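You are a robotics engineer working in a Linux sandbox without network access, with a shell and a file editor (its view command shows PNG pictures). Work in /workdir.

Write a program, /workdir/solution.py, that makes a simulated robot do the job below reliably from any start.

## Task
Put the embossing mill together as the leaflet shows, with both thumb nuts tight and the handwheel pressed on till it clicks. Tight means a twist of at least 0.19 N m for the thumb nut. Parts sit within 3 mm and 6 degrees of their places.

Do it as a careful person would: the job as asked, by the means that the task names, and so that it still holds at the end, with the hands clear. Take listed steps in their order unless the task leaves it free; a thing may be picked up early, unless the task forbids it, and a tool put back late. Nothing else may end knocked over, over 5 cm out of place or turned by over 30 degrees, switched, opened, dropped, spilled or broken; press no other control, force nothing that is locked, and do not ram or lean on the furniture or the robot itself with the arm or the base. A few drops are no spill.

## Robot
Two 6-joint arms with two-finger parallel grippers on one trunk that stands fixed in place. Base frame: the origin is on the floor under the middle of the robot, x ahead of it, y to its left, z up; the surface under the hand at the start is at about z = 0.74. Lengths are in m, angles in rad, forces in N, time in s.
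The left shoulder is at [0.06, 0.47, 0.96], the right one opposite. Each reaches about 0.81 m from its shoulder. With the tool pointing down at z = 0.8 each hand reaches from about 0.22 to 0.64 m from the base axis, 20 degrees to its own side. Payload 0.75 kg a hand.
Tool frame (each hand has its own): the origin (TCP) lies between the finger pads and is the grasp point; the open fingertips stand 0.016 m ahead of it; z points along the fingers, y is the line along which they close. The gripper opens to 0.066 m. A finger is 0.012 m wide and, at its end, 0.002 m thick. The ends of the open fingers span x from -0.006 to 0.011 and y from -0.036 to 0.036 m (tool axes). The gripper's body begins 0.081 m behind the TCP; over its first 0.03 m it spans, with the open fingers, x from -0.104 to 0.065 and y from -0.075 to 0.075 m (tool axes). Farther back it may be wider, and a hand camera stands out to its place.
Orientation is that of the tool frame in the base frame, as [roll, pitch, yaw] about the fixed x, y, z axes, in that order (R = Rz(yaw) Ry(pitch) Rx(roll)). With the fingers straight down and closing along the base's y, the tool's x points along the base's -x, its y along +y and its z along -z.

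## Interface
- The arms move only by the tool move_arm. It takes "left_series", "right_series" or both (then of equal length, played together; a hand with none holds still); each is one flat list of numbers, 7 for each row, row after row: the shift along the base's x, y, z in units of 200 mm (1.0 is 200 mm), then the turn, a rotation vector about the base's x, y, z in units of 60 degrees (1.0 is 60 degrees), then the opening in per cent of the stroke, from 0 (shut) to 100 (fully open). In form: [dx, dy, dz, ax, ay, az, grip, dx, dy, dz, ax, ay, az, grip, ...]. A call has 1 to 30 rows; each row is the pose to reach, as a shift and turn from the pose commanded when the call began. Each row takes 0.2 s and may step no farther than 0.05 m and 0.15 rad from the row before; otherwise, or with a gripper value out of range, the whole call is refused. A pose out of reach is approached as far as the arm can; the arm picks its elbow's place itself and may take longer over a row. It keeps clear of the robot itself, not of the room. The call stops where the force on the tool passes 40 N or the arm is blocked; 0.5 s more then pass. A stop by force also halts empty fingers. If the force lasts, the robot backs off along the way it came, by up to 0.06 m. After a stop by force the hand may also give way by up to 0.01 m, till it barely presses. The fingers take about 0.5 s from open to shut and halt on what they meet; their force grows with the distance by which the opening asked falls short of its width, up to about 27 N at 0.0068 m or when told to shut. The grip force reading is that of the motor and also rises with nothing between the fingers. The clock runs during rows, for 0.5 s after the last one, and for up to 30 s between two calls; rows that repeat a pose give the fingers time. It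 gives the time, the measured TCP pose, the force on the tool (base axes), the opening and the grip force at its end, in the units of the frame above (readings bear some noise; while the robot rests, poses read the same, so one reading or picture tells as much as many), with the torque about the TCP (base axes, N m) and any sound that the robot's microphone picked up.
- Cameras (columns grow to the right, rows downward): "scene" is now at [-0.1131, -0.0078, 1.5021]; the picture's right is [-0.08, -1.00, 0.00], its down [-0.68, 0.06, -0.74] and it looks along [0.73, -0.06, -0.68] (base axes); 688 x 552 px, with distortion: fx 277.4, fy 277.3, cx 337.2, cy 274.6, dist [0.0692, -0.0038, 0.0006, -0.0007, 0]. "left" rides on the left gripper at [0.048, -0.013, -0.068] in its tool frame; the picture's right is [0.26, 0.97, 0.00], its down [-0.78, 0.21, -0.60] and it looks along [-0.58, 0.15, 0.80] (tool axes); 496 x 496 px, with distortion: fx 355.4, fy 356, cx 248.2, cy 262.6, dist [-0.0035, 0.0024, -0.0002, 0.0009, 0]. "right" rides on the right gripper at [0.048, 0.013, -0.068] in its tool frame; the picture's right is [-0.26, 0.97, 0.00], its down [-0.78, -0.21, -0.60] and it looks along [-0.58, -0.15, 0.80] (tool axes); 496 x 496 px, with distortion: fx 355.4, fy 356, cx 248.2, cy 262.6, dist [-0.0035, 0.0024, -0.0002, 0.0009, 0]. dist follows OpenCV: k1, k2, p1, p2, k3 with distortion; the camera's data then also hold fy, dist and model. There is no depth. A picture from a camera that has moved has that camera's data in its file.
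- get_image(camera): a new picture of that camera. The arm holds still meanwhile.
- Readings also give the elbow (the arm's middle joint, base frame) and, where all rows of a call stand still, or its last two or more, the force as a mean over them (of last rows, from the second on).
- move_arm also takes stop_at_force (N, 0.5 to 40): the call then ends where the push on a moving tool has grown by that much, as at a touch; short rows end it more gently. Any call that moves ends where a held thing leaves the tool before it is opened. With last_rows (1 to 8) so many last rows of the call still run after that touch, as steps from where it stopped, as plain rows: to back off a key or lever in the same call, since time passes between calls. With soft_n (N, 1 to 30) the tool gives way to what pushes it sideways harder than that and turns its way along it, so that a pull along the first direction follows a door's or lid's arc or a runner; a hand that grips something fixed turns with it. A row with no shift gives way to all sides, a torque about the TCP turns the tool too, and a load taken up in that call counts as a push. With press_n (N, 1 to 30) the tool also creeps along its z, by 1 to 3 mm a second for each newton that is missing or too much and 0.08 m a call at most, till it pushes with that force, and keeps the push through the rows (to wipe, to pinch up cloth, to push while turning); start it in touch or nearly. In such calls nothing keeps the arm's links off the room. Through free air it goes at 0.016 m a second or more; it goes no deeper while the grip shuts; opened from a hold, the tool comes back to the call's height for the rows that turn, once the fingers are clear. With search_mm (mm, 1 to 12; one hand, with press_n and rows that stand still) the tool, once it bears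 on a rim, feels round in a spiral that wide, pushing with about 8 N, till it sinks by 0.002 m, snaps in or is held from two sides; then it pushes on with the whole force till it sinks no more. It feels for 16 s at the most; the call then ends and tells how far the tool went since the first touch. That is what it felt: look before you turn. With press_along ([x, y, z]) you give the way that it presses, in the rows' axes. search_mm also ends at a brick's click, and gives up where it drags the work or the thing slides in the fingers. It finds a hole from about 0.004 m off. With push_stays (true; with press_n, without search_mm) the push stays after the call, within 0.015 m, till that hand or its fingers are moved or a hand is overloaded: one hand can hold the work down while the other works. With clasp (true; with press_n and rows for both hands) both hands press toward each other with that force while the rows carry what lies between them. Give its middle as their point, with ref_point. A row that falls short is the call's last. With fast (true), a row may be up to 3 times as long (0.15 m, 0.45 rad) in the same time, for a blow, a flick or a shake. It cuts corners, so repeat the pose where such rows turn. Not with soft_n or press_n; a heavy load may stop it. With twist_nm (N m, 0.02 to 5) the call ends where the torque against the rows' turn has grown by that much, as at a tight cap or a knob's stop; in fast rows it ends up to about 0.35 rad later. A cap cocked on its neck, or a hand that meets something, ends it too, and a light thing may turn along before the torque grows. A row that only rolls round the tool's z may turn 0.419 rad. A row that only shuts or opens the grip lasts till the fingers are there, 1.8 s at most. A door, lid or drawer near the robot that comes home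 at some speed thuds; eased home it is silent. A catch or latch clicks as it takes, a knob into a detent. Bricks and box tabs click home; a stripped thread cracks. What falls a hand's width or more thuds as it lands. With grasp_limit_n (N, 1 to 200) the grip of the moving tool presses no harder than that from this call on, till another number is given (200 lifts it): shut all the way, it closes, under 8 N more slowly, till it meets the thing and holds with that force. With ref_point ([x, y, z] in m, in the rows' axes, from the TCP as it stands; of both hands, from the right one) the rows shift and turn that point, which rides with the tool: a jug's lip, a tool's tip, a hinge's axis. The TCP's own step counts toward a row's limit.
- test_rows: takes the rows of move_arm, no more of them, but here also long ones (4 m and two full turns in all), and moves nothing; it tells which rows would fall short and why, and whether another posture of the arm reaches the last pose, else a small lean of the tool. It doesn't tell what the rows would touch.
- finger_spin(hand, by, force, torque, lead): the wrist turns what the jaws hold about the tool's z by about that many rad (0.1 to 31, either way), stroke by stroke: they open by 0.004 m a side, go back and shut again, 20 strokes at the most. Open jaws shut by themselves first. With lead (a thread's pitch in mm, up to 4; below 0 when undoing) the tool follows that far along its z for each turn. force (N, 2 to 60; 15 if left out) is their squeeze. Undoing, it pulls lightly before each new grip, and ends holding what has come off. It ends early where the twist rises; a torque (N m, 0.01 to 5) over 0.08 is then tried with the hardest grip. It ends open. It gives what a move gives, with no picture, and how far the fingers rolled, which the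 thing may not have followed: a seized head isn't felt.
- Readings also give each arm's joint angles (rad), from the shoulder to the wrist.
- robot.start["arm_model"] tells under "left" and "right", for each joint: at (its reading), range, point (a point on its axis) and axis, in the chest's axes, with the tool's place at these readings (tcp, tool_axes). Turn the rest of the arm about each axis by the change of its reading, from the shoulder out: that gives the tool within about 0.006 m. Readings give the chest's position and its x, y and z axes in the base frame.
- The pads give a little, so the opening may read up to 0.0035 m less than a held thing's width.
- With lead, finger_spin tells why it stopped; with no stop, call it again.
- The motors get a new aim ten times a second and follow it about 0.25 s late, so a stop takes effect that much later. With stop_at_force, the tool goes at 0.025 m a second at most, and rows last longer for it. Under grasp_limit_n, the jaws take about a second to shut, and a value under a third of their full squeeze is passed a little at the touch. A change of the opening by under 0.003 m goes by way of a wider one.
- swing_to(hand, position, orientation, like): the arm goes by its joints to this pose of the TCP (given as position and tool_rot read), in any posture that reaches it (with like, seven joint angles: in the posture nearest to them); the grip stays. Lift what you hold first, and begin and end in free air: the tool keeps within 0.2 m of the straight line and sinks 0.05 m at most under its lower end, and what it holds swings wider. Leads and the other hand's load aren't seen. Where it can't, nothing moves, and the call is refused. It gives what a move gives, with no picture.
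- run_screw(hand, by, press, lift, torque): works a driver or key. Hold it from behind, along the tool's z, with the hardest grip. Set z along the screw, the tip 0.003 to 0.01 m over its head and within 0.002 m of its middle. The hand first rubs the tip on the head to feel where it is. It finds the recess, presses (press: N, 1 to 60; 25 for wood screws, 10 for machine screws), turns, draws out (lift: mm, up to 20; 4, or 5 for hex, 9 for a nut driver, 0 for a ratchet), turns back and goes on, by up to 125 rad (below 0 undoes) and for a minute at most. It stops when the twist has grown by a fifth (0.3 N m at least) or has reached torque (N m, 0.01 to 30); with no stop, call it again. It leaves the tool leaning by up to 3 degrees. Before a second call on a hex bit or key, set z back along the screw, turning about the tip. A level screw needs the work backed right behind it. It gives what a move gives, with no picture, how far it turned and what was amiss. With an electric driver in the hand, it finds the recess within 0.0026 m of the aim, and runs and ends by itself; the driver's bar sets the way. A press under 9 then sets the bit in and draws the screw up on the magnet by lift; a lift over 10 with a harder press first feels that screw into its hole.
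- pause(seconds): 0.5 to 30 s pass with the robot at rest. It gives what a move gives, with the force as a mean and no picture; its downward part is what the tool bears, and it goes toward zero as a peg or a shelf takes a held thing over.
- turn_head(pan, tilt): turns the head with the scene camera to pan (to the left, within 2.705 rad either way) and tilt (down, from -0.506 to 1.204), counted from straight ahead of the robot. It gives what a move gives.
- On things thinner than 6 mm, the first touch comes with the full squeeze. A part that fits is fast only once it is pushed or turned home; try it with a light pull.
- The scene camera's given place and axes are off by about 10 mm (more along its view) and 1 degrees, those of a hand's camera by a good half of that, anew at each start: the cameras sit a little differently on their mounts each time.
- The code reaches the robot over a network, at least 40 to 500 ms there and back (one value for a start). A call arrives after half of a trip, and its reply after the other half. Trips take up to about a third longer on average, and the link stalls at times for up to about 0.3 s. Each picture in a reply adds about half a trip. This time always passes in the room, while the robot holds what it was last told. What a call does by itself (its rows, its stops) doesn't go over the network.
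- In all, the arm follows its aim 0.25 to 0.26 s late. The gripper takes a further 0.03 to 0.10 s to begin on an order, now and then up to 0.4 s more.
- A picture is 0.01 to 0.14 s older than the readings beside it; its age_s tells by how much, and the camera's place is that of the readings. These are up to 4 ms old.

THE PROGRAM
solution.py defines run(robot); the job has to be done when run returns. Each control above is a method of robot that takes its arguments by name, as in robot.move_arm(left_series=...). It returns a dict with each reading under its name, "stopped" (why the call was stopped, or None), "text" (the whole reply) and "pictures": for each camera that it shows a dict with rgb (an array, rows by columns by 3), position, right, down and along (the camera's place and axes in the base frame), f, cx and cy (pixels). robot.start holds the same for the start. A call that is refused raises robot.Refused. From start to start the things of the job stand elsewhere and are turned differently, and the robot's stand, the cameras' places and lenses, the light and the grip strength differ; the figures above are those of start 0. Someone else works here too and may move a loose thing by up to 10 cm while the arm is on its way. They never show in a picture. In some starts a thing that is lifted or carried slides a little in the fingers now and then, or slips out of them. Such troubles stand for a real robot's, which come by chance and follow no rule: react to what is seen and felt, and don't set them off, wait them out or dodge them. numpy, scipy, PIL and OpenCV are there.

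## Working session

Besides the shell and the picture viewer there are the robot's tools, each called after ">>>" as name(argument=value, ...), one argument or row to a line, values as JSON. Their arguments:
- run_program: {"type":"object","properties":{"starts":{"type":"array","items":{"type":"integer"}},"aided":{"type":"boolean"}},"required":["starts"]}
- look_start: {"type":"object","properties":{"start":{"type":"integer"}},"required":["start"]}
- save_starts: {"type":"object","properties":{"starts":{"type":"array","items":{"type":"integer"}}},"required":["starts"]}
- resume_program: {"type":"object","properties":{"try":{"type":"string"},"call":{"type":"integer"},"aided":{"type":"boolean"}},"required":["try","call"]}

Start 0 reads:
t: 0.0
left_position: [0.3414, 0.0865, 0.9938]
left_tool_rot: [3.129, -0.01, 3.138]
left_contact_force: [-0.2, 0.0, -0.1]
left_wrist_torque: [-0.05, 0.01, -0.04]
left_grip_width: 0.066
left_grasp_force: 0.0
left_joint angles: [0.937, 0.431, 0.0, 1.187, 0.002, 1.539, 0.932]
left_elbow: [0.1681, 0.3245, 1.2053]
right_position: [0.4726, -0.3291, 0.9908]
right_tool_rot: [-3.138, -0.016, -3.138]
right_contact_force: [0.0, 0.4, 0.4]
right_wrist_torque: [-0.02, 0.0, -0.01]
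right_grip_width: 0.0663
right_grasp_force: 0.0
right_joint angles: [0.328, 0.286, 0.0, 1.421, 0.003, 1.452, 0.323]
right_elbow: [0.1948, -0.4234, 1.2295]
chest position: [-0.0001, 0.0, 0.96]
chest axes: [[1.0, 0.0, 0.0], [0.0, 1.0, 0.0], [0.0, 0.0, 1.0]]
head pan, tilt: [-0.082, 0.745]
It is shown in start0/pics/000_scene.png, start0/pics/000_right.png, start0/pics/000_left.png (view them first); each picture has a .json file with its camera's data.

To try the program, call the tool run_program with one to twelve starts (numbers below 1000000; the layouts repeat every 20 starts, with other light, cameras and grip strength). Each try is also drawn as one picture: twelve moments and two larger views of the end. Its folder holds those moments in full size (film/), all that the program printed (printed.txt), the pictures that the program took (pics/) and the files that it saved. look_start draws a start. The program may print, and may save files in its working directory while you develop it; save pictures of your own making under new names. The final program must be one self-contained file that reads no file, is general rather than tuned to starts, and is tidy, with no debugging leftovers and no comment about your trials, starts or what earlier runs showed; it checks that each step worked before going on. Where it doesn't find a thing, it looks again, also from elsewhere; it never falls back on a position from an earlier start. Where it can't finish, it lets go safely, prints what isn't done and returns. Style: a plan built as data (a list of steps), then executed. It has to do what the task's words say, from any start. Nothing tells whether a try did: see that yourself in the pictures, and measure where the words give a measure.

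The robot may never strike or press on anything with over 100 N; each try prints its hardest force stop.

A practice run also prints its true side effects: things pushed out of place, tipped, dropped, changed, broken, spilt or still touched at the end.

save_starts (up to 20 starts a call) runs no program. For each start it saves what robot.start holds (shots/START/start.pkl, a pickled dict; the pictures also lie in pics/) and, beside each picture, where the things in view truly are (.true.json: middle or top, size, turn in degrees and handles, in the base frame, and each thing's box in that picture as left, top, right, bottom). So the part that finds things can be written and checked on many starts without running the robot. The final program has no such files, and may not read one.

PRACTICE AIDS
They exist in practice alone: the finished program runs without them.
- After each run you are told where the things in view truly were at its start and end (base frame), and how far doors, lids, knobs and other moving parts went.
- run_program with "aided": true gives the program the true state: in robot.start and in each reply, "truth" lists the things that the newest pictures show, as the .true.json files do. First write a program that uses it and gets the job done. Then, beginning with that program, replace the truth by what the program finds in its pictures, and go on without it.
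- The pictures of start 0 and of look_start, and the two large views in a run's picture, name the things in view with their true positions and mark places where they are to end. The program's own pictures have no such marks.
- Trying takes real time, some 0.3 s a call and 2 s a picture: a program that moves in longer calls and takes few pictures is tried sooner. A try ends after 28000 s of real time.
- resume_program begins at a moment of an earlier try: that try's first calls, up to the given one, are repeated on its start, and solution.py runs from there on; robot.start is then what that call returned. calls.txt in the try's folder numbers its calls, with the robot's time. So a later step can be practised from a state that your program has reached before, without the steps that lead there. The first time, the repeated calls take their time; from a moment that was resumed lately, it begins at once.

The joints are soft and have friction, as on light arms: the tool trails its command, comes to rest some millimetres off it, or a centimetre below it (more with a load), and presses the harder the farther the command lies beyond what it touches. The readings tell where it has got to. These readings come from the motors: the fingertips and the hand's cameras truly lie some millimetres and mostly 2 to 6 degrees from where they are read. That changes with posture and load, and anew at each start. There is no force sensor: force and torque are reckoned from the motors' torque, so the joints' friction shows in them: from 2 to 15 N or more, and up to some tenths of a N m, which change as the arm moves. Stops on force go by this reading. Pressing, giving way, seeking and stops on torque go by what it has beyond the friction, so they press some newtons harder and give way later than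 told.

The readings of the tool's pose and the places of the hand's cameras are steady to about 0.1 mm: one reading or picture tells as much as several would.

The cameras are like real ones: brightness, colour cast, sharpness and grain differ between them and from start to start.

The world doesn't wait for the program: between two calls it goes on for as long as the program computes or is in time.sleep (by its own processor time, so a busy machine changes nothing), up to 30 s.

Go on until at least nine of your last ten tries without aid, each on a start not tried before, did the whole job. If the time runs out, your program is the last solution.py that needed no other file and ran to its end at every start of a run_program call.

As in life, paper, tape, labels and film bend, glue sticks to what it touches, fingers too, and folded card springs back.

```bash
cd /workdir; ls -laR . | head -50; cat start0/pics/*.json; nproc; free -g; python3 -c "import numpy, scipy, cv2, PIL; print(numpy.__version__, scipy.__version__, cv2.__version__, PIL.__version__)"
```

```text
.:
total 16
drwxr-xr-x  4 agent agent 4096 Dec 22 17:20 .
drwxr-xr-x 22 root  root  4096 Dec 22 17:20 ..
drwxr-xr-x  2 agent agent 4096 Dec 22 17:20 pics
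drwxr-xr-x  3 agent agent 4096 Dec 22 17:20 start0

./pics:
total 8
drwxr-xr-x 2 agent agent 4096 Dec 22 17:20 .
drwxr-xr-x 4 agent agent 4096 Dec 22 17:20 ..

./start0:
total 12
drwxr-xr-x 3 agent agent 4096 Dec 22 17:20 .
drwxr-xr-x 4 agent agent 4096 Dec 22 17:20 ..
drwxr-xr-x 2 agent agent 4096 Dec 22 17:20 pics

./start0/pics:
total 1020
drwxr-xr-x 2 agent agent   4096 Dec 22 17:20 .
drwxr-xr-x 3 agent agent   4096 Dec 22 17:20 ..
-rw-r--r-- 1 agent agent    277 Jan  1  1970 000_left.json
-rw-r--r-- 1 agent agent 271098 Jan  1  1970 000_left.png
-rw-r--r-- 1 agent agent    277 Jan  1  1970 000_right.json
-rw-r--r-- 1 agent agent 300245 Jan  1  1970 000_right.png
-rw-r--r-- 1 agent agent    278 Jan  1  1970 000_scene.json
-rw-r--r-- 1 agent agent 443234 Jan  1  1970 000_scene.png
{"position": [0.2931, 0.0715, 1.0627], "right": [-0.2534, 0.9672, 0.0155], "down": [0.7832, 0.1957, 0.5902], "along": [0.5679, 0.1617, -0.8071], "f": 355.4, "cx": 248.2, "cy": 262.6, "fy": 356.0, "dist": [-0.0035, 0.0024, -0.0002, 0.0009, 0], "model": "radial", "age_s": 0.023}{"position": [0.4252, -0.3165, 1.0586], "right": [0.252, 0.9677, -0.006], "down": [0.7861, -0.2011, 0.5846], "along": [0.5644, -0.152, -0.8114], "f": 355.4, "cx": 248.2, "cy": 262.6, "fy": 356.0, "dist": [-0.0035, 0.0024, -0.0002, 0.0009, 0], "model": "radial", "age_s": 0.039}{"position": [-0.1131, -0.0078, 1.5021], "right": [-0.0827, -0.9966, 0.0], "down": [-0.6755, 0.056, -0.7353], "along": [0.7328, -0.0608, -0.6778], "f": 277.4, "cx": 337.2, "cy": 274.6, "fy": 277.3, "dist": [0.0692, -0.0038, 0.0006, -0.0007, 0], "model": "radial", "age_s": 0.03}2
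               total        used        free      shared  buff/cache   available
Mem:               3           0           3           0           0           3
Swap:              0           0           0
2.3.5 1.16.1 4.12.0 12.3.0
```

View /workdir/start0/pics/000_scene.png

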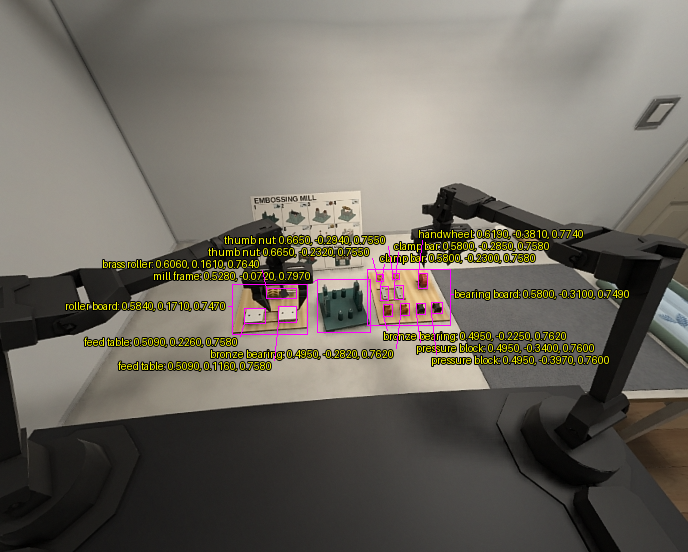

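View /workdir/start0/pics/000_right.png

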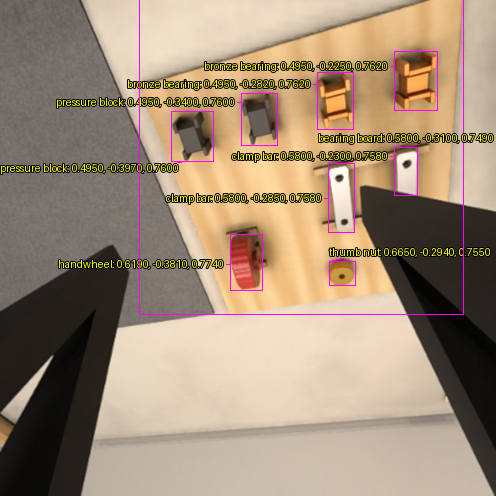

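View /workdir/start0/pics/000_left.png

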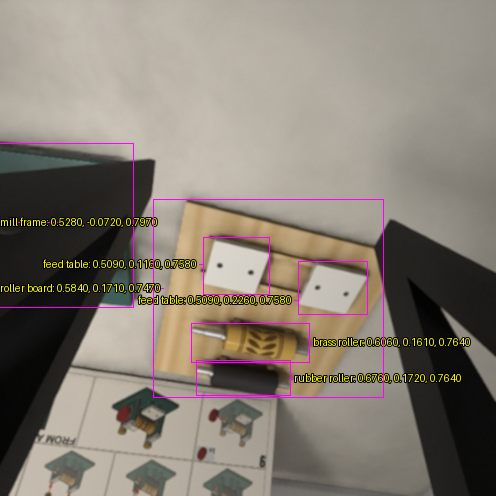

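>>> save_starts(
  starts=[0,1,2,3,4,5,6,7,8,9,10,11,12,13,14,15,16,17,18,19],
)

```text
shots/0: start.pkl, pics/000_scene.true.json, pics/000_right.true.json, pics/000_left.true.json
shots/1: start.pkl, pics/000_scene.true.json, pics/000_right.true.json, pics/000_left.true.json
shots/2: start.pkl, pics/000_scene.true.json, pics/000_right.true.json, pics/000_left.true.json
shots/3: start.pkl, pics/000_scene.true.json, pics/000_right.true.json, pics/000_left.true.json
shots/4: start.pkl, pics/000_scene.true.json, pics/000_right.true.json, pics/000_left.true.json
shots/5: start.pkl, pics/000_scene.true.json, pics/000_right.true.json, pics/000_left.true.json
shots/6: start.pkl, pics/000_scene.true.json, pics/000_right.true.json, pics/000_left.true.json
shots/7: start.pkl, pics/000_scene.true.json, pics/000_right.true.json, pics/000_left.true.json
shots/8: start.pkl, pics/000_scene.true.json, pics/000_right.true.json, pics/000_left.true.json
shots/9: start.pkl, pics/000_scene.true.json, pics/000_right.true.json, pics/000_left.true.json
shots/10: start.pkl, pics/000_scene.true.json, pics/000_right.true.json, pics/000_left.true.json
shots/11: start.pkl, pics/000_scene.true.json, pics/000_right.true.json, pics/000_left.true.json
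shots/12: start.pkl, pics/000_scene.true.json, pics/000_right.true.json, pics/000_left.true.json
shots/13: start.pkl, pics/000_scene.true.json, pics/000_right.true.json, pics/000_left.true.json
shots/14: start.pkl, pics/000_scene.true.json, pics/000_right.true.json, pics/000_left.true.json
shots/15: start.pkl, pics/000_scene.true.json, pics/000_right.true.json, pics/000_left.true.json
shots/16: start.pkl, pics/000_scene.true.json, pics/000_right.true.json, pics/000_left.true.json
shots/17: start.pkl, pics/000_scene.true.json, pics/000_right.true.json, pics/000_left.true.json
shots/18: start.pkl, pics/000_scene.true.json, pics/000_right.true.json, pics/000_left.true.json
shots/19: start.pkl, pics/000_scene.true.json, pics/000_right.true.json, pics/000_left.true.json
```

>>> look_start(
  start=1,
)

```text
t: 0.0
left_position: [0.2747, 0.0895, 1.0575]
left_tool_rot: [3.126, -0.007, 3.138]
left_contact_force: [-0.5, -0.1, 0.5]
left_wrist_torque: [0.01, -0.02, -0.01]
left_grip_width: 0.066
left_grasp_force: 0.1
left_joint angles: [1.058, 0.284, 0.0, 1.199, 0.0, 1.676, 1.054]
left_elbow: [0.1272, 0.3469, 1.2301]
right_position: [0.4318, -0.2482, 1.0011]
right_tool_rot: [-3.133, -0.012, -3.14]
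right_contact_force: [0.2, -0.2, 0.0]
right_wrist_torque: [-0.03, 0.03, 0.02]
right_grip_width: 0.066
right_grasp_force: 0.1
right_joint angles: [0.538, 0.272, 0.0, 1.407, 0.0, 1.48, 0.536]
right_elbow: [0.1783, -0.3964, 1.2319]
chest position: [0.0, 0.0002, 0.96]
chest axes: [[1.0, 0.0, 0.0], [0.0, 1.0, 0.0], [0.0, 0.0, 1.0]]
head pan, tilt: [-0.3, 0.885]
pictures: runs/002_start1/pics/000_scene.png, runs/002_start1/pics/000_right.png, runs/002_start1/pics/000_left.png
```

```bash
cd /workdir; ls -R shots/0 runs; cat shots/0/pics/000_scene.true.json; echo; python3 -c "
import pickle
d=pickle.load(open('shots/0/start.pkl','rb'))
for k,v in d.items():
    if k=='pictures':
        for c,p in v.items(): print(c,{a:(b if a!='rgb' else b.shape) for a,b in p.items()})
    else: print(k,':',v)
"
```

```text
runs:
002_start1

runs/002_start1:
pics

runs/002_start1/pics:
000_left.json
000_left.png
000_right.json
000_right.png
000_scene.json
000_scene.png

shots/0:
pics
start.pkl

shots/0/pics:
000_left.json
000_left.png
000_left.true.json
000_right.json
000_right.png
000_right.true.json
000_scene.json
000_scene.png
000_scene.true.json
{"time_s": 0.0, "things": [{"name": "mill frame", "centre": [0.528, -0.072, 0.797], "size": [0.15, 0.172, 0.114], "yaw": -82.0, "tilt": 0, "foot_top_z": [0.74, 0.854], "box": [317, 279, 370, 332]}, {"name": "rubber roller", "centre": [0.676, 0.172, 0.764], "size": [0.032, 0.032, 0.128], "yaw": -180.0, "tilt": 90, "foot_top_z": [0.748, 0.78]}, {"name": "brass roller", "centre": [0.606, 0.161, 0.764], "size": [0.032, 0.032, 0.148], "yaw": -180.0, "tilt": 90, "foot_top_z": [0.748, 0.78], "box": [266, 288, 296, 298]}, {"name": "bronze bearing", "centre": [0.495, -0.225, 0.762], "size": [0.021, 0.03, 0.027], "yaw": -90.0, "tilt": 0, "foot_top_z": [0.748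, 0.775], "box": [383, 304, 392, 316]}, {"name": "pressure block", "centre": [0.495, -0.34, 0.76], "size": [0.021, 0.03, 0.023], "yaw": -90.0, "tilt": 0, "foot_top_z": [0.748, 0.771], "box": [416, 303, 425, 314]}, {"name": "clamp bar", "centre": [0.58, -0.23, 0.758], "size": [0.016, 0.064, 0.008], "yaw": -90.0, "tilt": 0, "foot_top_z": [0.754, 0.762], "box": [380, 286, 388, 300]}, {"name": "feed table", "centre": [0.509, 0.226, 0.758], "size": [0.058, 0.056, 0.008], "yaw": -90.0, "tilt": 0, "foot_top_z": [0.754, 0.762], "box": [244, 308, 265, 323]}, {"name": "bronze bearing", "centre": [0.495, -0.282, 0.762], "size": [0.021, 0.03, 0.027], "yaw": -90.0, "tilt": 0, "foot_top_z": [0.748, 0.775], "box": [400, 303, 409, 315]}, {"name": "pressure block", "centre": [0.495, -0.397, 0.76], "size": [0.021, 0.03, 0.023], "yaw": -90.0, "tilt": 0, "foot_top_z": [0.748, 0.771], "box": [431, 302, 442, 313]}, {"name": "clamp bar", "centre": [0.58, -0.285, 0.758], "size": [0.016, 0.064, 0.008], "yaw": -90.0, "tilt": 0, "foot_top_z": [0.754, 0.762], "box": [394, 285, 403, 299]}, {"name": "feed table", "centre": [0.509, 0.116, 0.758], "size": [0.058, 0.056, 0.008], "yaw": -90.0, "tilt": 0, "foot_top_z": [0.754, 0.762], "box": [278, 306, 296, 322]}, {"name": "thumb nut", "centre": [0.665, -0.232, 0.755], "size": [0.025, 0.025, 0.015], "yaw": 90.0, "tilt": 0, "foot_top_z": [0.748, 0.763], "box": [376, 274, 383, 281]}, {"name": "thumb nut", "centre": [0.665, -0.294, 0.755], "size": [0.025, 0.025, 0.015], "yaw": 90.0, "tilt": 0, "foot_top_z": [0.748, 0.763], "box": [392, 273, 399, 279]}, {"name": "handwheel", "centre": [0.619, -0.381, 0.774], "size": [0.052, 0.052, 0.023], "yaw": 0.0, "tilt": 90, "foot_top_z": [0.747, 0.801], "box": [418, 273, 427, 288]}, {"name": "bearing board", "centre": [0.58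, -0.31, 0.749], "size": [0.24, 0.26, 0.018], "yaw": -90.0, "tilt": 0, "foot_top_z": [0.74, 0.758], "box": [367, 269, 450, 325]}, {"name": "roller board", "centre": [0.584, 0.171, 0.747], "size": [0.24, 0.26, 0.014], "yaw": -90.0, "tilt": 0, "foot_top_z": [0.74, 0.754], "box": [232, 284, 307, 334]}]}
stopped : None
text : t: 0.0
left_position: [0.3414, 0.0865, 0.9938]
left_tool_rot: [3.129, -0.01, 3.138]
left_contact_force: [-0.2, 0.0, -0.1]
left_wrist_torque: [-0.05, 0.01, -0.04]
left_grip_width: 0.066
left_grasp_force: 0.0
left_joint angles: [0.937, 0.431, 0.0, 1.187, 0.002, 1.539, 0.932]
left_elbow: [0.1681, 0.3245, 1.2053]
right_position: [0.4726, -0.3291, 0.9908]
right_tool_rot: [-3.138, -0.016, -3.138]
right_contact_force: [0.0, 0.4, 0.4]
right_wrist_torque: [-0.02, 0.0, -0.01]
right_grip_width: 0.0663
right_grasp_force: 0.0
right_joint angles: [0.328, 0.286, 0.0, 1.421, 0.003, 1.452, 0.323]
right_elbow: [0.1948, -0.4234, 1.2295]
chest position: [-0.0001, 0.0, 0.96]
chest axes: [[1.0, 0.0, 0.0], [0.0, 1.0, 0.0], [0.0, 0.0, 1.0]]
head pan, tilt: [-0.082, 0.745]
t : 0.0
left_position : [0.3414, 0.0865, 0.9938]
left_tool_rot : [3.129, -0.01, 3.138]
left_contact_force : [-0.2, 0.0, -0.1]
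left_wrist_torque : [-0.05, 0.01, -0.04]
left_grip_width : 0.066
left_grasp_force : 0.0
left_joint angles : [0.937, 0.431, 0.0, 1.187, 0.002, 1.539, 0.932]
left_elbow : [0.1681, 0.3245, 1.2053]
right_position : [0.4726, -0.3291, 0.9908]
right_tool_rot : [-3.138, -0.016, -3.138]
right_contact_force : [0.0, 0.4, 0.4]
right_wrist_torque : [-0.02, 0.0, -0.01]
right_grip_width : 0.0663
right_grasp_force : 0.0
right_joint angles : [0.328, 0.286, 0.0, 1.421, 0.003, 1.452, 0.323]
right_elbow : [0.1948, -0.4234, 1.2295]
chest position : [-0.0001, 0.0, 0.96]
chest axes : [[1.0, 0.0, 0.0], [0.0, 1.0, 0.0], [0.0, 0.0, 1.0]]
head pan, tilt : [-0.082, 0.745]
scene {'position': array([-0.1131, -0.0078,  1.5021]), 'right': array([-0.0827, -0.9966,  0.    ]), 'down': array([-0.6755,  0.056 , -0.7353]), 'along': array([ 0.7328, -0.0608, -0.6778]), 'f': 277.4, 'cx': 337.2, 'cy': 274.6, 'fy': 277.3, 'dist': array([ 0.0692, -0.0038,  0.0006, -0.0007,  0.    ]), 'model': 'radial', 'age_s': 0.03, 'rgb': (552, 688, 3)}
right {'position': array([ 0.4252, -0.3165,  1.0586]), 'right': array([ 0.252 ,  0.9677, -0.006 ]), 'down': array([ 0.7861, -0.2011,  0.5846]), 'along': array([ 0.5644, -0.152 , -0.8114]), 'f': 355.4, 'cx': 248.2, 'cy': 262.6, 'fy': 356.0, 'dist': array([-0.0035,  0.0024, -0.0002,  0.0009,  0.    ]), 'model': 'radial', 'age_s': 0.039, 'rgb': (496, 496, 3)}
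left {'position': array([0.2931, 0.0715, 1.0627]), 'right': array([-0.2534,  0.9672,  0.0155]), 'down': array([0.7832, 0.1957, 0.5902]), 'along': array([ 0.5679,  0.1617, -0.8071]), 'f': 355.4, 'cx': 248.2, 'cy': 262.6, 'fy': 356.0, 'dist': array([-0.0035,  0.0024, -0.0002,  0.0009,  0.    ]), 'model': 'radial', 'age_s': 0.023, 'rgb': (496, 496, 3)}
arm_model : {'left': {'at': [0.93689, 0.43057, 0.0, 1.18735, 0.00227, 1.54008, 0.93235], 'range': [[-3.05433, 3.05433], [-1.81514, 1.22173], [0.0, 0.0], [0.03491, 3.10669], [-3.05433, 3.05433], [-1.8326, 2.19911], [-3.05433, 3.05433]], 'point': [[0.06, 0.47, -0.048], [0.06, 0.47, 0.0], [0.06, 0.47, 0.0], [0.1662, 0.3255, 0.2477], [0.2845, 0.1645, 0.2383], [0.3437, 0.084, 0.2336], [0.3425, 0.0853, 0.1288]], 'axis': [[0.0, 0.0, -1.0], [0.8058, 0.5922, 0.0], [0.0, 0.0, 0.0], [0.8058, 0.5922, 0.0], [-0.5916, 0.8049, 0.0473], [0.8057, 0.5923, -0.0023], [0.0116, -0.0119, 0.9999]], 'slides': [False, False, False, False, False, False, False], 'tcp': [0.3415, 0.0864, 0.0338], 'tool_axes': [[-0.9999, 0.0036, 0.0109], [0.0037, 0.9999, 0.0119], [-0.0108, 0.0119, -0.9999]]}, 'right': {'at': [0.32777, 0.28623, 0.0, 1.42, 0.00279, 1.45176, 0.32341], 'range': [[-3.05433, 3.05433], [-1.81514, 1.22173], [0.0, 0.0], [0.03491, 3.10669], [-3.05433, 3.05433], [-1.8326, 2.19911], [-3.05433, 3.05433]], 'point': [[0.06, -0.47, -0.0481], [0.06, -0.47, 0.0], [0.06, -0.47, 0.0], [0.1943, -0.4243, 0.271], [0.3819, -0.3606, 0.244], [0.4757, -0.3287, 0.2305], [0.474, -0.3289, 0.1258]], 'axis': [[0.0, 0.0, 1.0], [-0.3219, 0.9468, 0.0], [0.0, 0.0, 0.0], [-0.3219, 0.9468, 0.0], [0.9381, 0.319, -0.1349], [-0.3216, 0.9469, 0.0027], [-0.0163, -0.0027, -0.9999]], 'slides': [False, False, False, False, False, False, False], 'tcp': [0.4725, -0.3292, 0.0308], 'tool_axes':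 [[-0.9999, -0.0031, 0.0155], [-0.0032, 1.0, -0.0026], [-0.0155, -0.0027, -0.9999]]}}
```

View /workdir/runs/002_start1/pics/000_scene.png

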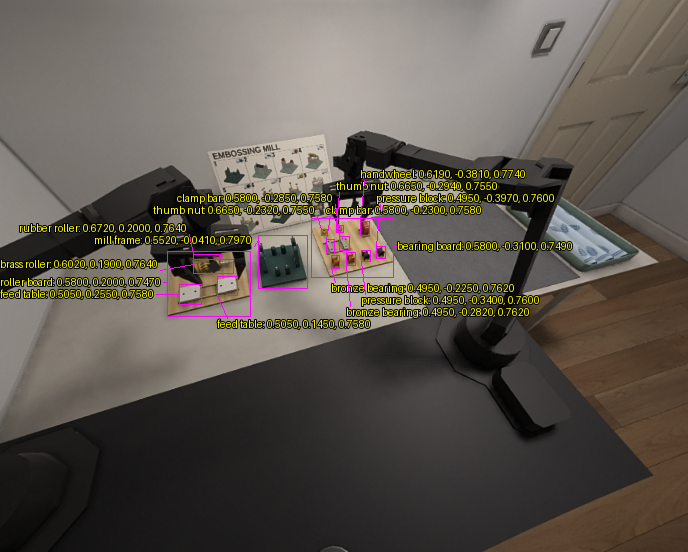

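```bash
cd /workdir; cat > tab.py <<'E'
import json,pickle
for s in range(20):
    th={}
    for c in ['scene','left','right']:
        for t in json.load(open(f'shots/{s}/pics/000_{c}.true.json'))['things']:
            th[(t['name'],tuple(t['centre']))]=t
    d=pickle.load(open(f'shots/{s}/start.pkl','rb'))
    print('--',s,d['left_position'],d['right_position'],d['head pan, tilt'],d['pictures']['scene']['position'],d['pictures']['scene']['rgb'].shape,d['pictures']['scene']['f'],d['pictures']['left']['rgb'].shape,d['pictures']['left']['f'], d['chest position'])
    print('   ',' | '.join(f"{k[0]} {k[1]} {t['yaw']}" for k,t in sorted(th.items())))
E
python3 tab.py
```

```text
-- 0 [0.3414, 0.0865, 0.9938] [0.4726, -0.3291, 0.9908] [-0.082, 0.745] [-0.1131 -0.0078  1.5021] (552, 688, 3) 277.4 (496, 496, 3) 355.4 [-0.0001, 0.0, 0.96]
    bearing board (0.58, -0.31, 0.749) -90.0 | brass roller (0.606, 0.161, 0.764) -180.0 | bronze bearing (0.495, -0.282, 0.762) -90.0 | bronze bearing (0.495, -0.225, 0.762) -90.0 | clamp bar (0.58, -0.285, 0.758) -90.0 | clamp bar (0.58, -0.23, 0.758) -90.0 | feed table (0.509, 0.116, 0.758) -90.0 | feed table (0.509, 0.226, 0.758) -90.0 | handwheel (0.619, -0.381, 0.774) 0.0 | mill frame (0.528, -0.072, 0.797) -82.0 | pressure block (0.495, -0.397, 0.76) -90.0 | pressure block (0.495, -0.34, 0.76) -90.0 | roller board (0.584, 0.171, 0.747) -90.0 | rubber roller (0.676, 0.172, 0.764) -180.0 | thumb nut (0.665, -0.294, 0.755) 90.0 | thumb nut (0.665, -0.232, 0.755) 90.0
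-- 1 [0.2747, 0.0895, 1.0575] [0.4318, -0.2482, 1.0011] [-0.3, 0.885] [-0.1249 -0.0254  1.4895] (552, 688, 3) 273.0 (496, 496, 3) 355.4 [0.0, 0.0002, 0.96]
    bearing board (0.58, -0.31, 0.749) -90.0 | brass roller (0.602, 0.19, 0.764) 180.0 | bronze bearing (0.495, -0.282, 0.762) -90.0 | bronze bearing (0.495, -0.225, 0.762) -90.0 | clamp bar (0.58, -0.285, 0.758) -90.0 | clamp bar (0.58, -0.23, 0.758) -90.0 | feed table (0.505, 0.145, 0.758) -90.0 | feed table (0.505, 0.255, 0.758) -90.0 | handwheel (0.619, -0.381, 0.774) 0.0 | mill frame (0.552, -0.041, 0.797) -93.0 | pressure block (0.495, -0.397, 0.76) -90.0 | pressure block (0.495, -0.34, 0.76) -90.0 | roller board (0.58, 0.2, 0.747) -90.0 | rubber roller (0.672, 0.2, 0.764) 180.0 | thumb nut (0.665, -0.294, 0.755) 90.0 | thumb nut (0.665, -0.232, 0.755) 90.0
-- 2 [0.2852, 0.0379, 1.05] [0.3925, -0.3121, 0.9998] [-0.248, 0.693] [-0.1131 -0.0237  1.507 ] (552, 688, 3) 265.5 (496, 496, 3) 355.4 [0.0001, 0.0, 0.96]
    bearing board (0.58, -0.31, 0.749) -90.0 | brass roller (0.602, 0.19, 0.764) 180.0 | bronze bearing (0.495, -0.282, 0.762) -90.0 | bronze bearing (0.495, -0.225, 0.762) -90.0 | clamp bar (0.58, -0.285, 0.758) -90.0 | clamp bar (0.58, -0.23, 0.758) -90.0 | feed table (0.505, 0.145, 0.758) -90.0 | feed table (0.505, 0.255, 0.758) -90.0 | handwheel (0.619, -0.381, 0.774) 0.0 | mill frame (0.521, -0.054, 0.797) -86.0 | pressure block (0.495, -0.397, 0.76) -90.0 | pressure block (0.495, -0.34, 0.76) -90.0 | rubber roller (0.672, 0.2, 0.764) 180.0 | thumb nut (0.665, -0.294, 0.755) 90.0 | thumb nut (0.665, -0.232, 0.755) 90.0
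-- 3 [0.3478, 0.0558, 0.9958] [0.3897, -0.2766, 1.0676] [-0.202, 0.822] [-0.119  -0.018   1.4951] (552, 688, 3) 338.4 (496, 496, 3) 355.4 [-0.0001, 0.0, 0.9601]
    bearing board (0.587, -0.309, 0.749) -90.0 | brass roller (0.602, 0.19, 0.764) 180.0 | bronze bearing (0.502, -0.281, 0.762) -90.0 | bronze bearing (0.502, -0.224, 0.762) -90.0 | clamp bar (0.587, -0.284, 0.758) -90.0 | clamp bar (0.587, -0.229, 0.758) -90.0 | feed table (0.505, 0.145, 0.758) -90.0 | feed table (0.505, 0.255, 0.758) -90.0 | handwheel (0.626, -0.38, 0.774) 0.0 | mill frame (0.584, -0.071, 0.797) -80.0 | pressure block (0.502, -0.396, 0.76) -90.0 | pressure block (0.502, -0.339, 0.76) -90.0 | roller board (0.58, 0.2, 0.747) -90.0 | rubber roller (0.672, 0.2, 0.764) 180.0 | thumb nut (0.672, -0.293, 0.755) 90.0 | thumb nut (0.672, -0.231, 0.755) 90.0
-- 4 [0.3373, 0.1026, 1.0168] [0.3521, -0.224, 1.015] [0.117, 1.023] [-0.1314  0.0087  1.4783] (552, 688, 3) 261.9 (496, 496, 3) 355.4 [0.0001, 0.0001, 0.9601]
    bearing board (0.58, -0.31, 0.749) -90.0 | brass roller (0.605, 0.227, 0.764) 178.0 | bronze bearing (0.495, -0.282, 0.762) -90.0 | bronze bearing (0.495, -0.225, 0.762) -90.0 | clamp bar (0.58, -0.285, 0.758) -90.0 | clamp bar (0.58, -0.23, 0.758) -90.0 | feed table (0.506, 0.186, 0.758) -92.0 | feed table (0.51, 0.295, 0.758) -92.0 | handwheel (0.619, -0.381, 0.774) 0.0 | mill frame (0.527, -0.056, 0.797) -117.0 | pressure block (0.495, -0.397, 0.76) -90.0 | pressure block (0.495, -0.34, 0.76) -90.0 | roller board (0.583, 0.238, 0.747) -92.0 | rubber roller (0.675, 0.235, 0.764) 178.0 | thumb nut (0.665, -0.294, 0.755) 90.0 | thumb nut (0.665, -0.232, 0.755) 90.0
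-- 5 [0.3482, 0.0535, 1.01] [0.4362, -0.2846, 1.0253] [0.098, 0.911] [-0.1232  0.0082  1.4873] (552, 688, 3) 257.5 (496, 496, 3) 355.4 [-0.0001, -0.0001, 0.9601]
    bearing board (0.583, -0.309, 0.749) -89.0 | brass roller (0.602, 0.19, 0.764) 180.0 | bronze bearing (0.497, -0.225, 0.762) -89.0 | bronze bearing (0.498, -0.282, 0.762) -89.0 | clamp bar (0.582, -0.229, 0.758) -89.0 | clamp bar (0.583, -0.284, 0.758) -89.0 | feed table (0.505, 0.145, 0.758) -90.0 | feed table (0.505, 0.255, 0.758) -90.0 | handwheel (0.623, -0.38, 0.774) 1.0 | mill frame (0.544, -0.046, 0.797) -72.0 | pressure block (0.498, -0.34, 0.76) -89.0 | pressure block (0.499, -0.397, 0.76) -89.0 | roller board (0.58, 0.2, 0.747) -90.0 | rubber roller (0.672, 0.2, 0.764) 180.0 | thumb nut (0.667, -0.229, 0.755) 91.0 | thumb nut (0.668, -0.291, 0.755) 91.0
-- 6 [0.3482, 0.0482, 0.964] [0.4197, -0.3542, 0.9979] [-0.143, 0.99] [-0.1292 -0.0112  1.481 ] (552, 688, 3) 259.1 (496, 496, 3) 355.4 [-0.0, 0.0002, 0.9602]
    bearing board (0.58, -0.31, 0.749) -90.0 | brass roller (0.602, 0.19, 0.764) 180.0 | bronze bearing (0.495, -0.282, 0.762) -90.0 | bronze bearing (0.495, -0.225, 0.762) -90.0 | clamp bar (0.58, -0.285, 0.758) -90.0 | clamp bar (0.58, -0.23, 0.758) -90.0 | feed table (0.505, 0.145, 0.758) -90.0 | feed table (0.505, 0.255, 0.758) -90.0 | handwheel (0.619, -0.381, 0.774) 0.0 | mill frame (0.586, -0.079, 0.797) -94.0 | pressure block (0.495, -0.397, 0.76) -90.0 | pressure block (0.495, -0.34, 0.76) -90.0 | roller board (0.58, 0.2, 0.747) -90.0 | rubber roller (0.672, 0.2, 0.764) 180.0 | thumb nut (0.665, -0.294, 0.755) 90.0 | thumb nut (0.665, -0.232, 0.755) 90.0
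-- 7 [0.2777, 0.0769, 1.0546] [0.3632, -0.2056, 1.0129] [0.117, 0.775] [-0.1151  0.0109  1.4993] (552, 688, 3) 272.8 (496, 496, 3) 355.4 [0.0001, -0.0001, 0.9601]
    bearing board (0.58, -0.31, 0.749) -90.0 | brass roller (0.602, 0.19, 0.764) 180.0 | bronze bearing (0.495, -0.282, 0.762) -90.0 | bronze bearing (0.495, -0.225, 0.762) -90.0 | clamp bar (0.58, -0.285, 0.758) -90.0 | clamp bar (0.58, -0.23, 0.758) -90.0 | feed table (0.505, 0.145, 0.758) -90.0 | feed table (0.505, 0.255, 0.758) -90.0 | handwheel (0.619, -0.381, 0.774) 0.0 | mill frame (0.554, -0.04, 0.797) -77.0 | pressure block (0.495, -0.397, 0.76) -90.0 | pressure block (0.495, -0.34, 0.76) -90.0 | roller board (0.58, 0.2, 0.747) -90.0 | rubber roller (0.672, 0.2, 0.764) 180.0 | thumb nut (0.665, -0.294, 0.755) 90.0 | thumb nut (0.665, -0.232, 0.755) 90.0
-- 8 [0.3486, 0.0511, 0.9933] [0.3448, -0.2359, 1.0613] [-0.099, 0.791] [-0.1158 -0.0091  1.4978] (552, 688, 3) 345.3 (496, 496, 3) 355.4 [0.0001, -0.0001, 0.96]
    bearing board (0.58, -0.31, 0.749) -90.0 | brass roller (0.607, 0.205, 0.764) -180.0 | bronze bearing (0.495, -0.282, 0.762) -90.0 | bronze bearing (0.495, -0.225, 0.762) -90.0 | clamp bar (0.58, -0.285, 0.758) -90.0 | clamp bar (0.58, -0.23, 0.758) -90.0 | feed table (0.509, 0.269, 0.758) -90.0 | feed table (0.51, 0.159, 0.758) -90.0 | handwheel (0.619, -0.381, 0.774) 0.0 | mill frame (0.538, -0.04, 0.797) -82.0 | pressure block (0.495, -0.397, 0.76) -90.0 | pressure block (0.495, -0.34, 0.76) -90.0 | roller board (0.584, 0.215, 0.747) -90.0 | rubber roller (0.677, 0.216, 0.764) -180.0 | thumb nut (0.665, -0.294, 0.755) 90.0 | thumb nut (0.665, -0.232, 0.755) 90.0
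-- 9 [0.3458, 0.0658, 1.0303] [0.4649, -0.3525, 0.992] [0.093, 0.92] [-0.1238  0.0077  1.4865] (552, 688, 3) 286.3 (496, 496, 3) 355.4 [0.0001, 0.0, 0.9602]
    bearing board (0.58, -0.31, 0.749) -90.0 | brass roller (0.607, 0.22, 0.764) 179.0 | bronze bearing (0.495, -0.282, 0.762) -90.0 | bronze bearing (0.495, -0.225, 0.762) -90.0 | clamp bar (0.58, -0.285, 0.758) -90.0 | clamp bar (0.58, -0.23, 0.758) -90.0 | feed table (0.509, 0.176, 0.758) -91.0 | feed table (0.511, 0.286, 0.758) -91.0 | handwheel (0.619, -0.381, 0.774) 0.0 | mill frame (0.589, -0.038, 0.797) -91.0 | pressure block (0.495, -0.397, 0.76) -90.0 | pressure block (0.495, -0.34, 0.76) -90.0 | roller board (0.585, 0.23, 0.747) -91.0 | rubber roller (0.677, 0.228, 0.764) 179.0 | thumb nut (0.665, -0.294, 0.755) 90.0 | thumb nut (0.665, -0.232, 0.755) 90.0
-- 10 [0.3454, 0.0682, 0.9643] [0.4016, -0.3338, 1.0104] [-0.279, 0.815] [-0.1202 -0.0249  1.4957] (552, 688, 3) 276.0 (496, 496, 3) 355.4 [0.0001, 0.0001, 0.9599]
    bearing board (0.58, -0.31, 0.749) -90.0 | brass roller (0.606, 0.188, 0.764) 179.0 | bronze bearing (0.495, -0.282, 0.762) -90.0 | bronze bearing (0.495, -0.225, 0.762) -90.0 | clamp bar (0.58, -0.285, 0.758) -90.0 | clamp bar (0.58, -0.23, 0.758) -90.0 | feed table (0.509, 0.144, 0.758) -91.0 | feed table (0.51, 0.254, 0.758) -91.0 | handwheel (0.619, -0.381, 0.774) 0.0 | mill frame (0.537, -0.068, 0.797) -105.0 | pressure block (0.495, -0.397, 0.76) -90.0 | pressure block (0.495, -0.34, 0.76) -90.0 | roller board (0.584, 0.198, 0.747) -91.0 | rubber roller (0.677, 0.197, 0.764) 179.0 | thumb nut (0.665, -0.294, 0.755) 90.0 | thumb nut (0.665, -0.232, 0.755) 90.0
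-- 11 [0.3496, 0.0375, 0.9639] [0.411, -0.3333, 1.0031] [-0.209, 0.731] [-0.1142 -0.0197  1.5033] (552, 688, 3) 304.5 (496, 496, 3) 355.4 [-0.0, -0.0002, 0.9599]
    bearing board (0.58, -0.31, 0.749) -90.0 | brass roller (0.602, 0.19, 0.764) 180.0 | bronze bearing (0.495, -0.282, 0.762) -90.0 | bronze bearing (0.495, -0.225, 0.762) -90.0 | clamp bar (0.58, -0.285, 0.758) -90.0 | clamp bar (0.58, -0.23, 0.758) -90.0 | feed table (0.505, 0.145, 0.758) -90.0 | feed table (0.505, 0.255, 0.758) -90.0 | handwheel (0.619, -0.381, 0.774) 0.0 | mill frame (0.583, -0.081, 0.797) -95.0 | pressure block (0.495, -0.397, 0.76) -90.0 | pressure block (0.495, -0.34, 0.76) -90.0 | roller board (0.58, 0.2, 0.747) -90.0 | rubber roller (0.672, 0.2, 0.764) 180.0 | thumb nut (0.665, -0.294, 0.755) 90.0 | thumb nut (0.665, -0.232, 0.755) 90.0
-- 12 [0.2795, 0.0717, 1.0568] [0.4523, -0.3416, 1.0159] [-0.096, 0.941] [-0.1253 -0.0078  1.4848] (552, 688, 3) 317.4 (496, 496, 3) 355.4 [-0.0001, 0.0001, 0.9601]
    bearing board (0.58, -0.31, 0.749) -90.0 | brass roller (0.605, 0.184, 0.764) 179.0 | bronze bearing (0.495, -0.282, 0.762) -90.0 | bronze bearing (0.495, -0.225, 0.762) -90.0 | clamp bar (0.58, -0.285, 0.758) -90.0 | clamp bar (0.58, -0.23, 0.758) -90.0 | feed table (0.507, 0.141, 0.758) -91.0 | feed table (0.509, 0.25, 0.758) -91.0 | handwheel (0.619, -0.381, 0.774) 0.0 | mill frame (0.557, -0.056, 0.797) -88.0 | pressure block (0.495, -0.397, 0.76) -90.0 | pressure block (0.495, -0.34, 0.76) -90.0 | rubber roller (0.675, 0.193, 0.764) 179.0 | thumb nut (0.665, -0.294, 0.755) 90.0 | thumb nut (0.665, -0.232, 0.755) 90.0
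-- 13 [0.2857, 0.0343, 1.0454] [0.3271, -0.2605, 1.0773] [-0.229, 0.724] [-0.1142 -0.0215  1.504 ] (552, 688, 3) 338.5 (496, 496, 3) 355.4 [0.0002, 0.0002, 0.9601]
    bearing board (0.58, -0.31, 0.749) -90.0 | brass roller (0.605, 0.178, 0.764) 179.0 | bronze bearing (0.495, -0.282, 0.762) -90.0 | bronze bearing (0.495, -0.225, 0.762) -90.0 | clamp bar (0.58, -0.285, 0.758) -90.0 | clamp bar (0.58, -0.23, 0.758) -90.0 | feed table (0.507, 0.134, 0.758) -91.0 | feed table (0.508, 0.244, 0.758) -91.0 | handwheel (0.619, -0.381, 0.774) 0.0 | mill frame (0.594, -0.064, 0.797) -96.0 | pressure block (0.495, -0.397, 0.76) -90.0 | pressure block (0.495, -0.34, 0.76) -90.0 | roller board (0.583, 0.189, 0.747) -91.0 | rubber roller (0.675, 0.188, 0.764) 179.0 | thumb nut (0.665, -0.294, 0.755) 90.0 | thumb nut (0.665, -0.232, 0.755) 90.0
-- 14 [0.3449, 0.0689, 0.9977] [0.3651, -0.2019, 1.0489] [-0.206, 0.815] [-0.1187 -0.0185  1.4957] (552, 688, 3) 271.3 (496, 496, 3) 355.4 [-0.0001, -0.0, 0.9602]
    bearing board (0.58, -0.31, 0.749) -90.0 | brass roller (0.604, 0.199, 0.764) -178.0 | bronze bearing (0.495, -0.282, 0.762) -90.0 | bronze bearing (0.495, -0.225, 0.762) -90.0 | clamp bar (0.58, -0.285, 0.758) -90.0 | clamp bar (0.58, -0.23, 0.758) -90.0 | feed table (0.505, 0.26, 0.758) -88.0 | feed table (0.508, 0.151, 0.758) -88.0 | handwheel (0.619, -0.381, 0.774) 0.0 | mill frame (0.534, -0.063, 0.797) -74.0 | pressure block (0.495, -0.397, 0.76) -90.0 | pressure block (0.495, -0.34, 0.76) -90.0 | roller board (0.582, 0.208, 0.747) -88.0 | rubber roller (0.674, 0.211, 0.764) -178.0 | thumb nut (0.665, -0.294, 0.755) 90.0 | thumb nut (0.665, -0.232, 0.755) 90.0
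-- 15 [0.3498, 0.0421, 1.0073] [0.4514, -0.2933, 0.9973] [-0.023, 0.937] [-0.1247 -0.0019  1.4851] (552, 688, 3) 339.1 (496, 496, 3) 355.4 [0.0, 0.0001, 0.9601]
    bearing board (0.58, -0.31, 0.749) -90.0 | brass roller (0.602, 0.19, 0.764) 180.0 | bronze bearing (0.495, -0.282, 0.762) -90.0 | bronze bearing (0.495, -0.225, 0.762) -90.0 | clamp bar (0.58, -0.285, 0.758) -90.0 | clamp bar (0.58, -0.23, 0.758) -90.0 | feed table (0.505, 0.145, 0.758) -90.0 | feed table (0.505, 0.255, 0.758) -90.0 | handwheel (0.619, -0.381, 0.774) 0.0 | mill frame (0.533, -0.055, 0.797) -92.0 | pressure block (0.495, -0.397, 0.76) -90.0 | pressure block (0.495, -0.34, 0.76) -90.0 | roller board (0.58, 0.2, 0.747) -90.0 | rubber roller (0.672, 0.2, 0.764) 180.0 | thumb nut (0.665, -0.294, 0.755) 90.0 | thumb nut (0.665, -0.232, 0.755) 90.0
-- 16 [0.3372, 0.1025, 1.0357] [0.3563, -0.2174, 1.0441] [-0.19, 0.955] [-0.1273 -0.0154  1.4837] (552, 688, 3) 283.7 (496, 496, 3) 355.4 [0.0, -0.0, 0.96]
    bearing board (0.58, -0.31, 0.749) -90.0 | brass roller (0.602, 0.19, 0.764) -180.0 | bronze bearing (0.495, -0.282, 0.762) -90.0 | bronze bearing (0.495, -0.225, 0.762) -90.0 | clamp bar (0.58, -0.285, 0.758) -90.0 | clamp bar (0.58, -0.23, 0.758) -90.0 | feed table (0.505, 0.145, 0.758) -90.0 | feed table (0.505, 0.255, 0.758) -90.0 | handwheel (0.619, -0.381, 0.774) 0.0 | mill frame (0.575, -0.043, 0.797) -81.0 | pressure block (0.495, -0.397, 0.76) -90.0 | pressure block (0.495, -0.34, 0.76) -90.0 | roller board (0.58, 0.2, 0.747) -90.0 | rubber roller (0.672, 0.2, 0.764) -180.0 | thumb nut (0.665, -0.294, 0.755) 90.0 | thumb nut (0.665, -0.232, 0.755) 90.0
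-- 17 [0.339, 0.0961, 1.0082] [0.4184, -0.2536, 0.9929] [0.134, 0.665] [-0.1097  0.0133  1.5099] (552, 688, 3) 250.0 (496, 496, 3) 355.4 [-0.0001, -0.0, 0.9599]
    bearing board (0.585, -0.308, 0.749) -88.0 | brass roller (0.602, 0.19, 0.764) 180.0 | bronze bearing (0.497, -0.225, 0.762) -88.0 | bronze bearing (0.499, -0.282, 0.762) -88.0 | clamp bar (0.582, -0.228, 0.758) -88.0 | clamp bar (0.584, -0.283, 0.758) -88.0 | feed table (0.505, 0.145, 0.758) -90.0 | feed table (0.505, 0.255, 0.758) -90.0 | handwheel (0.625, -0.378, 0.774) 1.0 | mill frame (0.561, -0.047, 0.797) -75.0 | pressure block (0.5, -0.34, 0.76) -88.0 | pressure block (0.502, -0.397, 0.76) -88.0 | roller board (0.58, 0.2, 0.747) -90.0 | rubber roller (0.672, 0.2, 0.764) 180.0 | thumb nut (0.667, -0.227, 0.755) 92.0 | thumb nut (0.669, -0.289, 0.755) 92.0
-- 18 [0.345, 0.0704, 0.9649] [0.3539, -0.2208, 1.0638] [0.099, 0.857] [-0.1197  0.0087  1.492 ] (552, 688, 3) 311.9 (496, 496, 3) 355.4 [0.0001, 0.0, 0.9599]
    bearing board (0.58, -0.31, 0.749) -90.0 | brass roller (0.602, 0.19, 0.764) 180.0 | bronze bearing (0.495, -0.282, 0.762) -90.0 | bronze bearing (0.495, -0.225, 0.762) -90.0 | clamp bar (0.58, -0.285, 0.758) -90.0 | clamp bar (0.58, -0.23, 0.758) -90.0 | feed table (0.505, 0.145, 0.758) -90.0 | feed table (0.505, 0.255, 0.758) -90.0 | handwheel (0.619, -0.381, 0.774) 0.0 | mill frame (0.525, -0.044, 0.797) -95.0 | pressure block (0.495, -0.397, 0.76) -90.0 | pressure block (0.495, -0.34, 0.76) -90.0 | roller board (0.58, 0.2, 0.747) -90.0 | rubber roller (0.672, 0.2, 0.764) 180.0 | thumb nut (0.665, -0.294, 0.755) 90.0 | thumb nut (0.665, -0.232, 0.755) 90.0
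-- 19 [0.3391, 0.0956, 1.0069] [0.369, -0.2646, 1.0032] [0.101, 0.668] [-0.1095  0.0098  1.5095] (552, 688, 3) 283.2 (496, 496, 3) 355.4 [-0.0001, 0.0, 0.9601]
    bearing board (0.58, -0.31, 0.749) -90.0 | brass roller (0.602, 0.19, 0.764) 180.0 | bronze bearing (0.495, -0.282, 0.762) -90.0 | bronze bearing (0.495, -0.225, 0.762) -90.0 | clamp bar (0.58, -0.285, 0.758) -90.0 | clamp bar (0.58, -0.23, 0.758) -90.0 | feed table (0.505, 0.145, 0.758) -90.0 | feed table (0.505, 0.255, 0.758) -90.0 | handwheel (0.619, -0.381, 0.774) 0.0 | mill frame (0.572, -0.044, 0.797) -69.0 | pressure block (0.495, -0.397, 0.76) -90.0 | pressure block (0.495, -0.34, 0.76) -90.0 | roller board (0.58, 0.2, 0.747) -90.0 | rubber roller (0.672, 0.2, 0.764) 180.0 | thumb nut (0.665, -0.294, 0.755) 90.0 | thumb nut (0.665, -0.232, 0.755) 90.0
```

```bash
cd /workdir; python3 -c "
import cv2,numpy as np
ims=[cv2.resize(cv2.imread(f'shots/{s}/pics/000_scene.png'),(480,385)) for s in range(20)]
cv2.imwrite('pics/all_scene.png',np.vstack([np.hstack(ims[i*4:i*4+4]) for i in range(5)]))
ims=[cv2.resize(cv2.imread(f'shots/{s}/pics/000_left.png'),(380,380)) for s in range(20)]
cv2.imwrite('pics/all_left.png',np.vstack([np.hstack(ims[i*5:i*5+5]) for i in range(4)]))
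"
```

```text
(no output)
```

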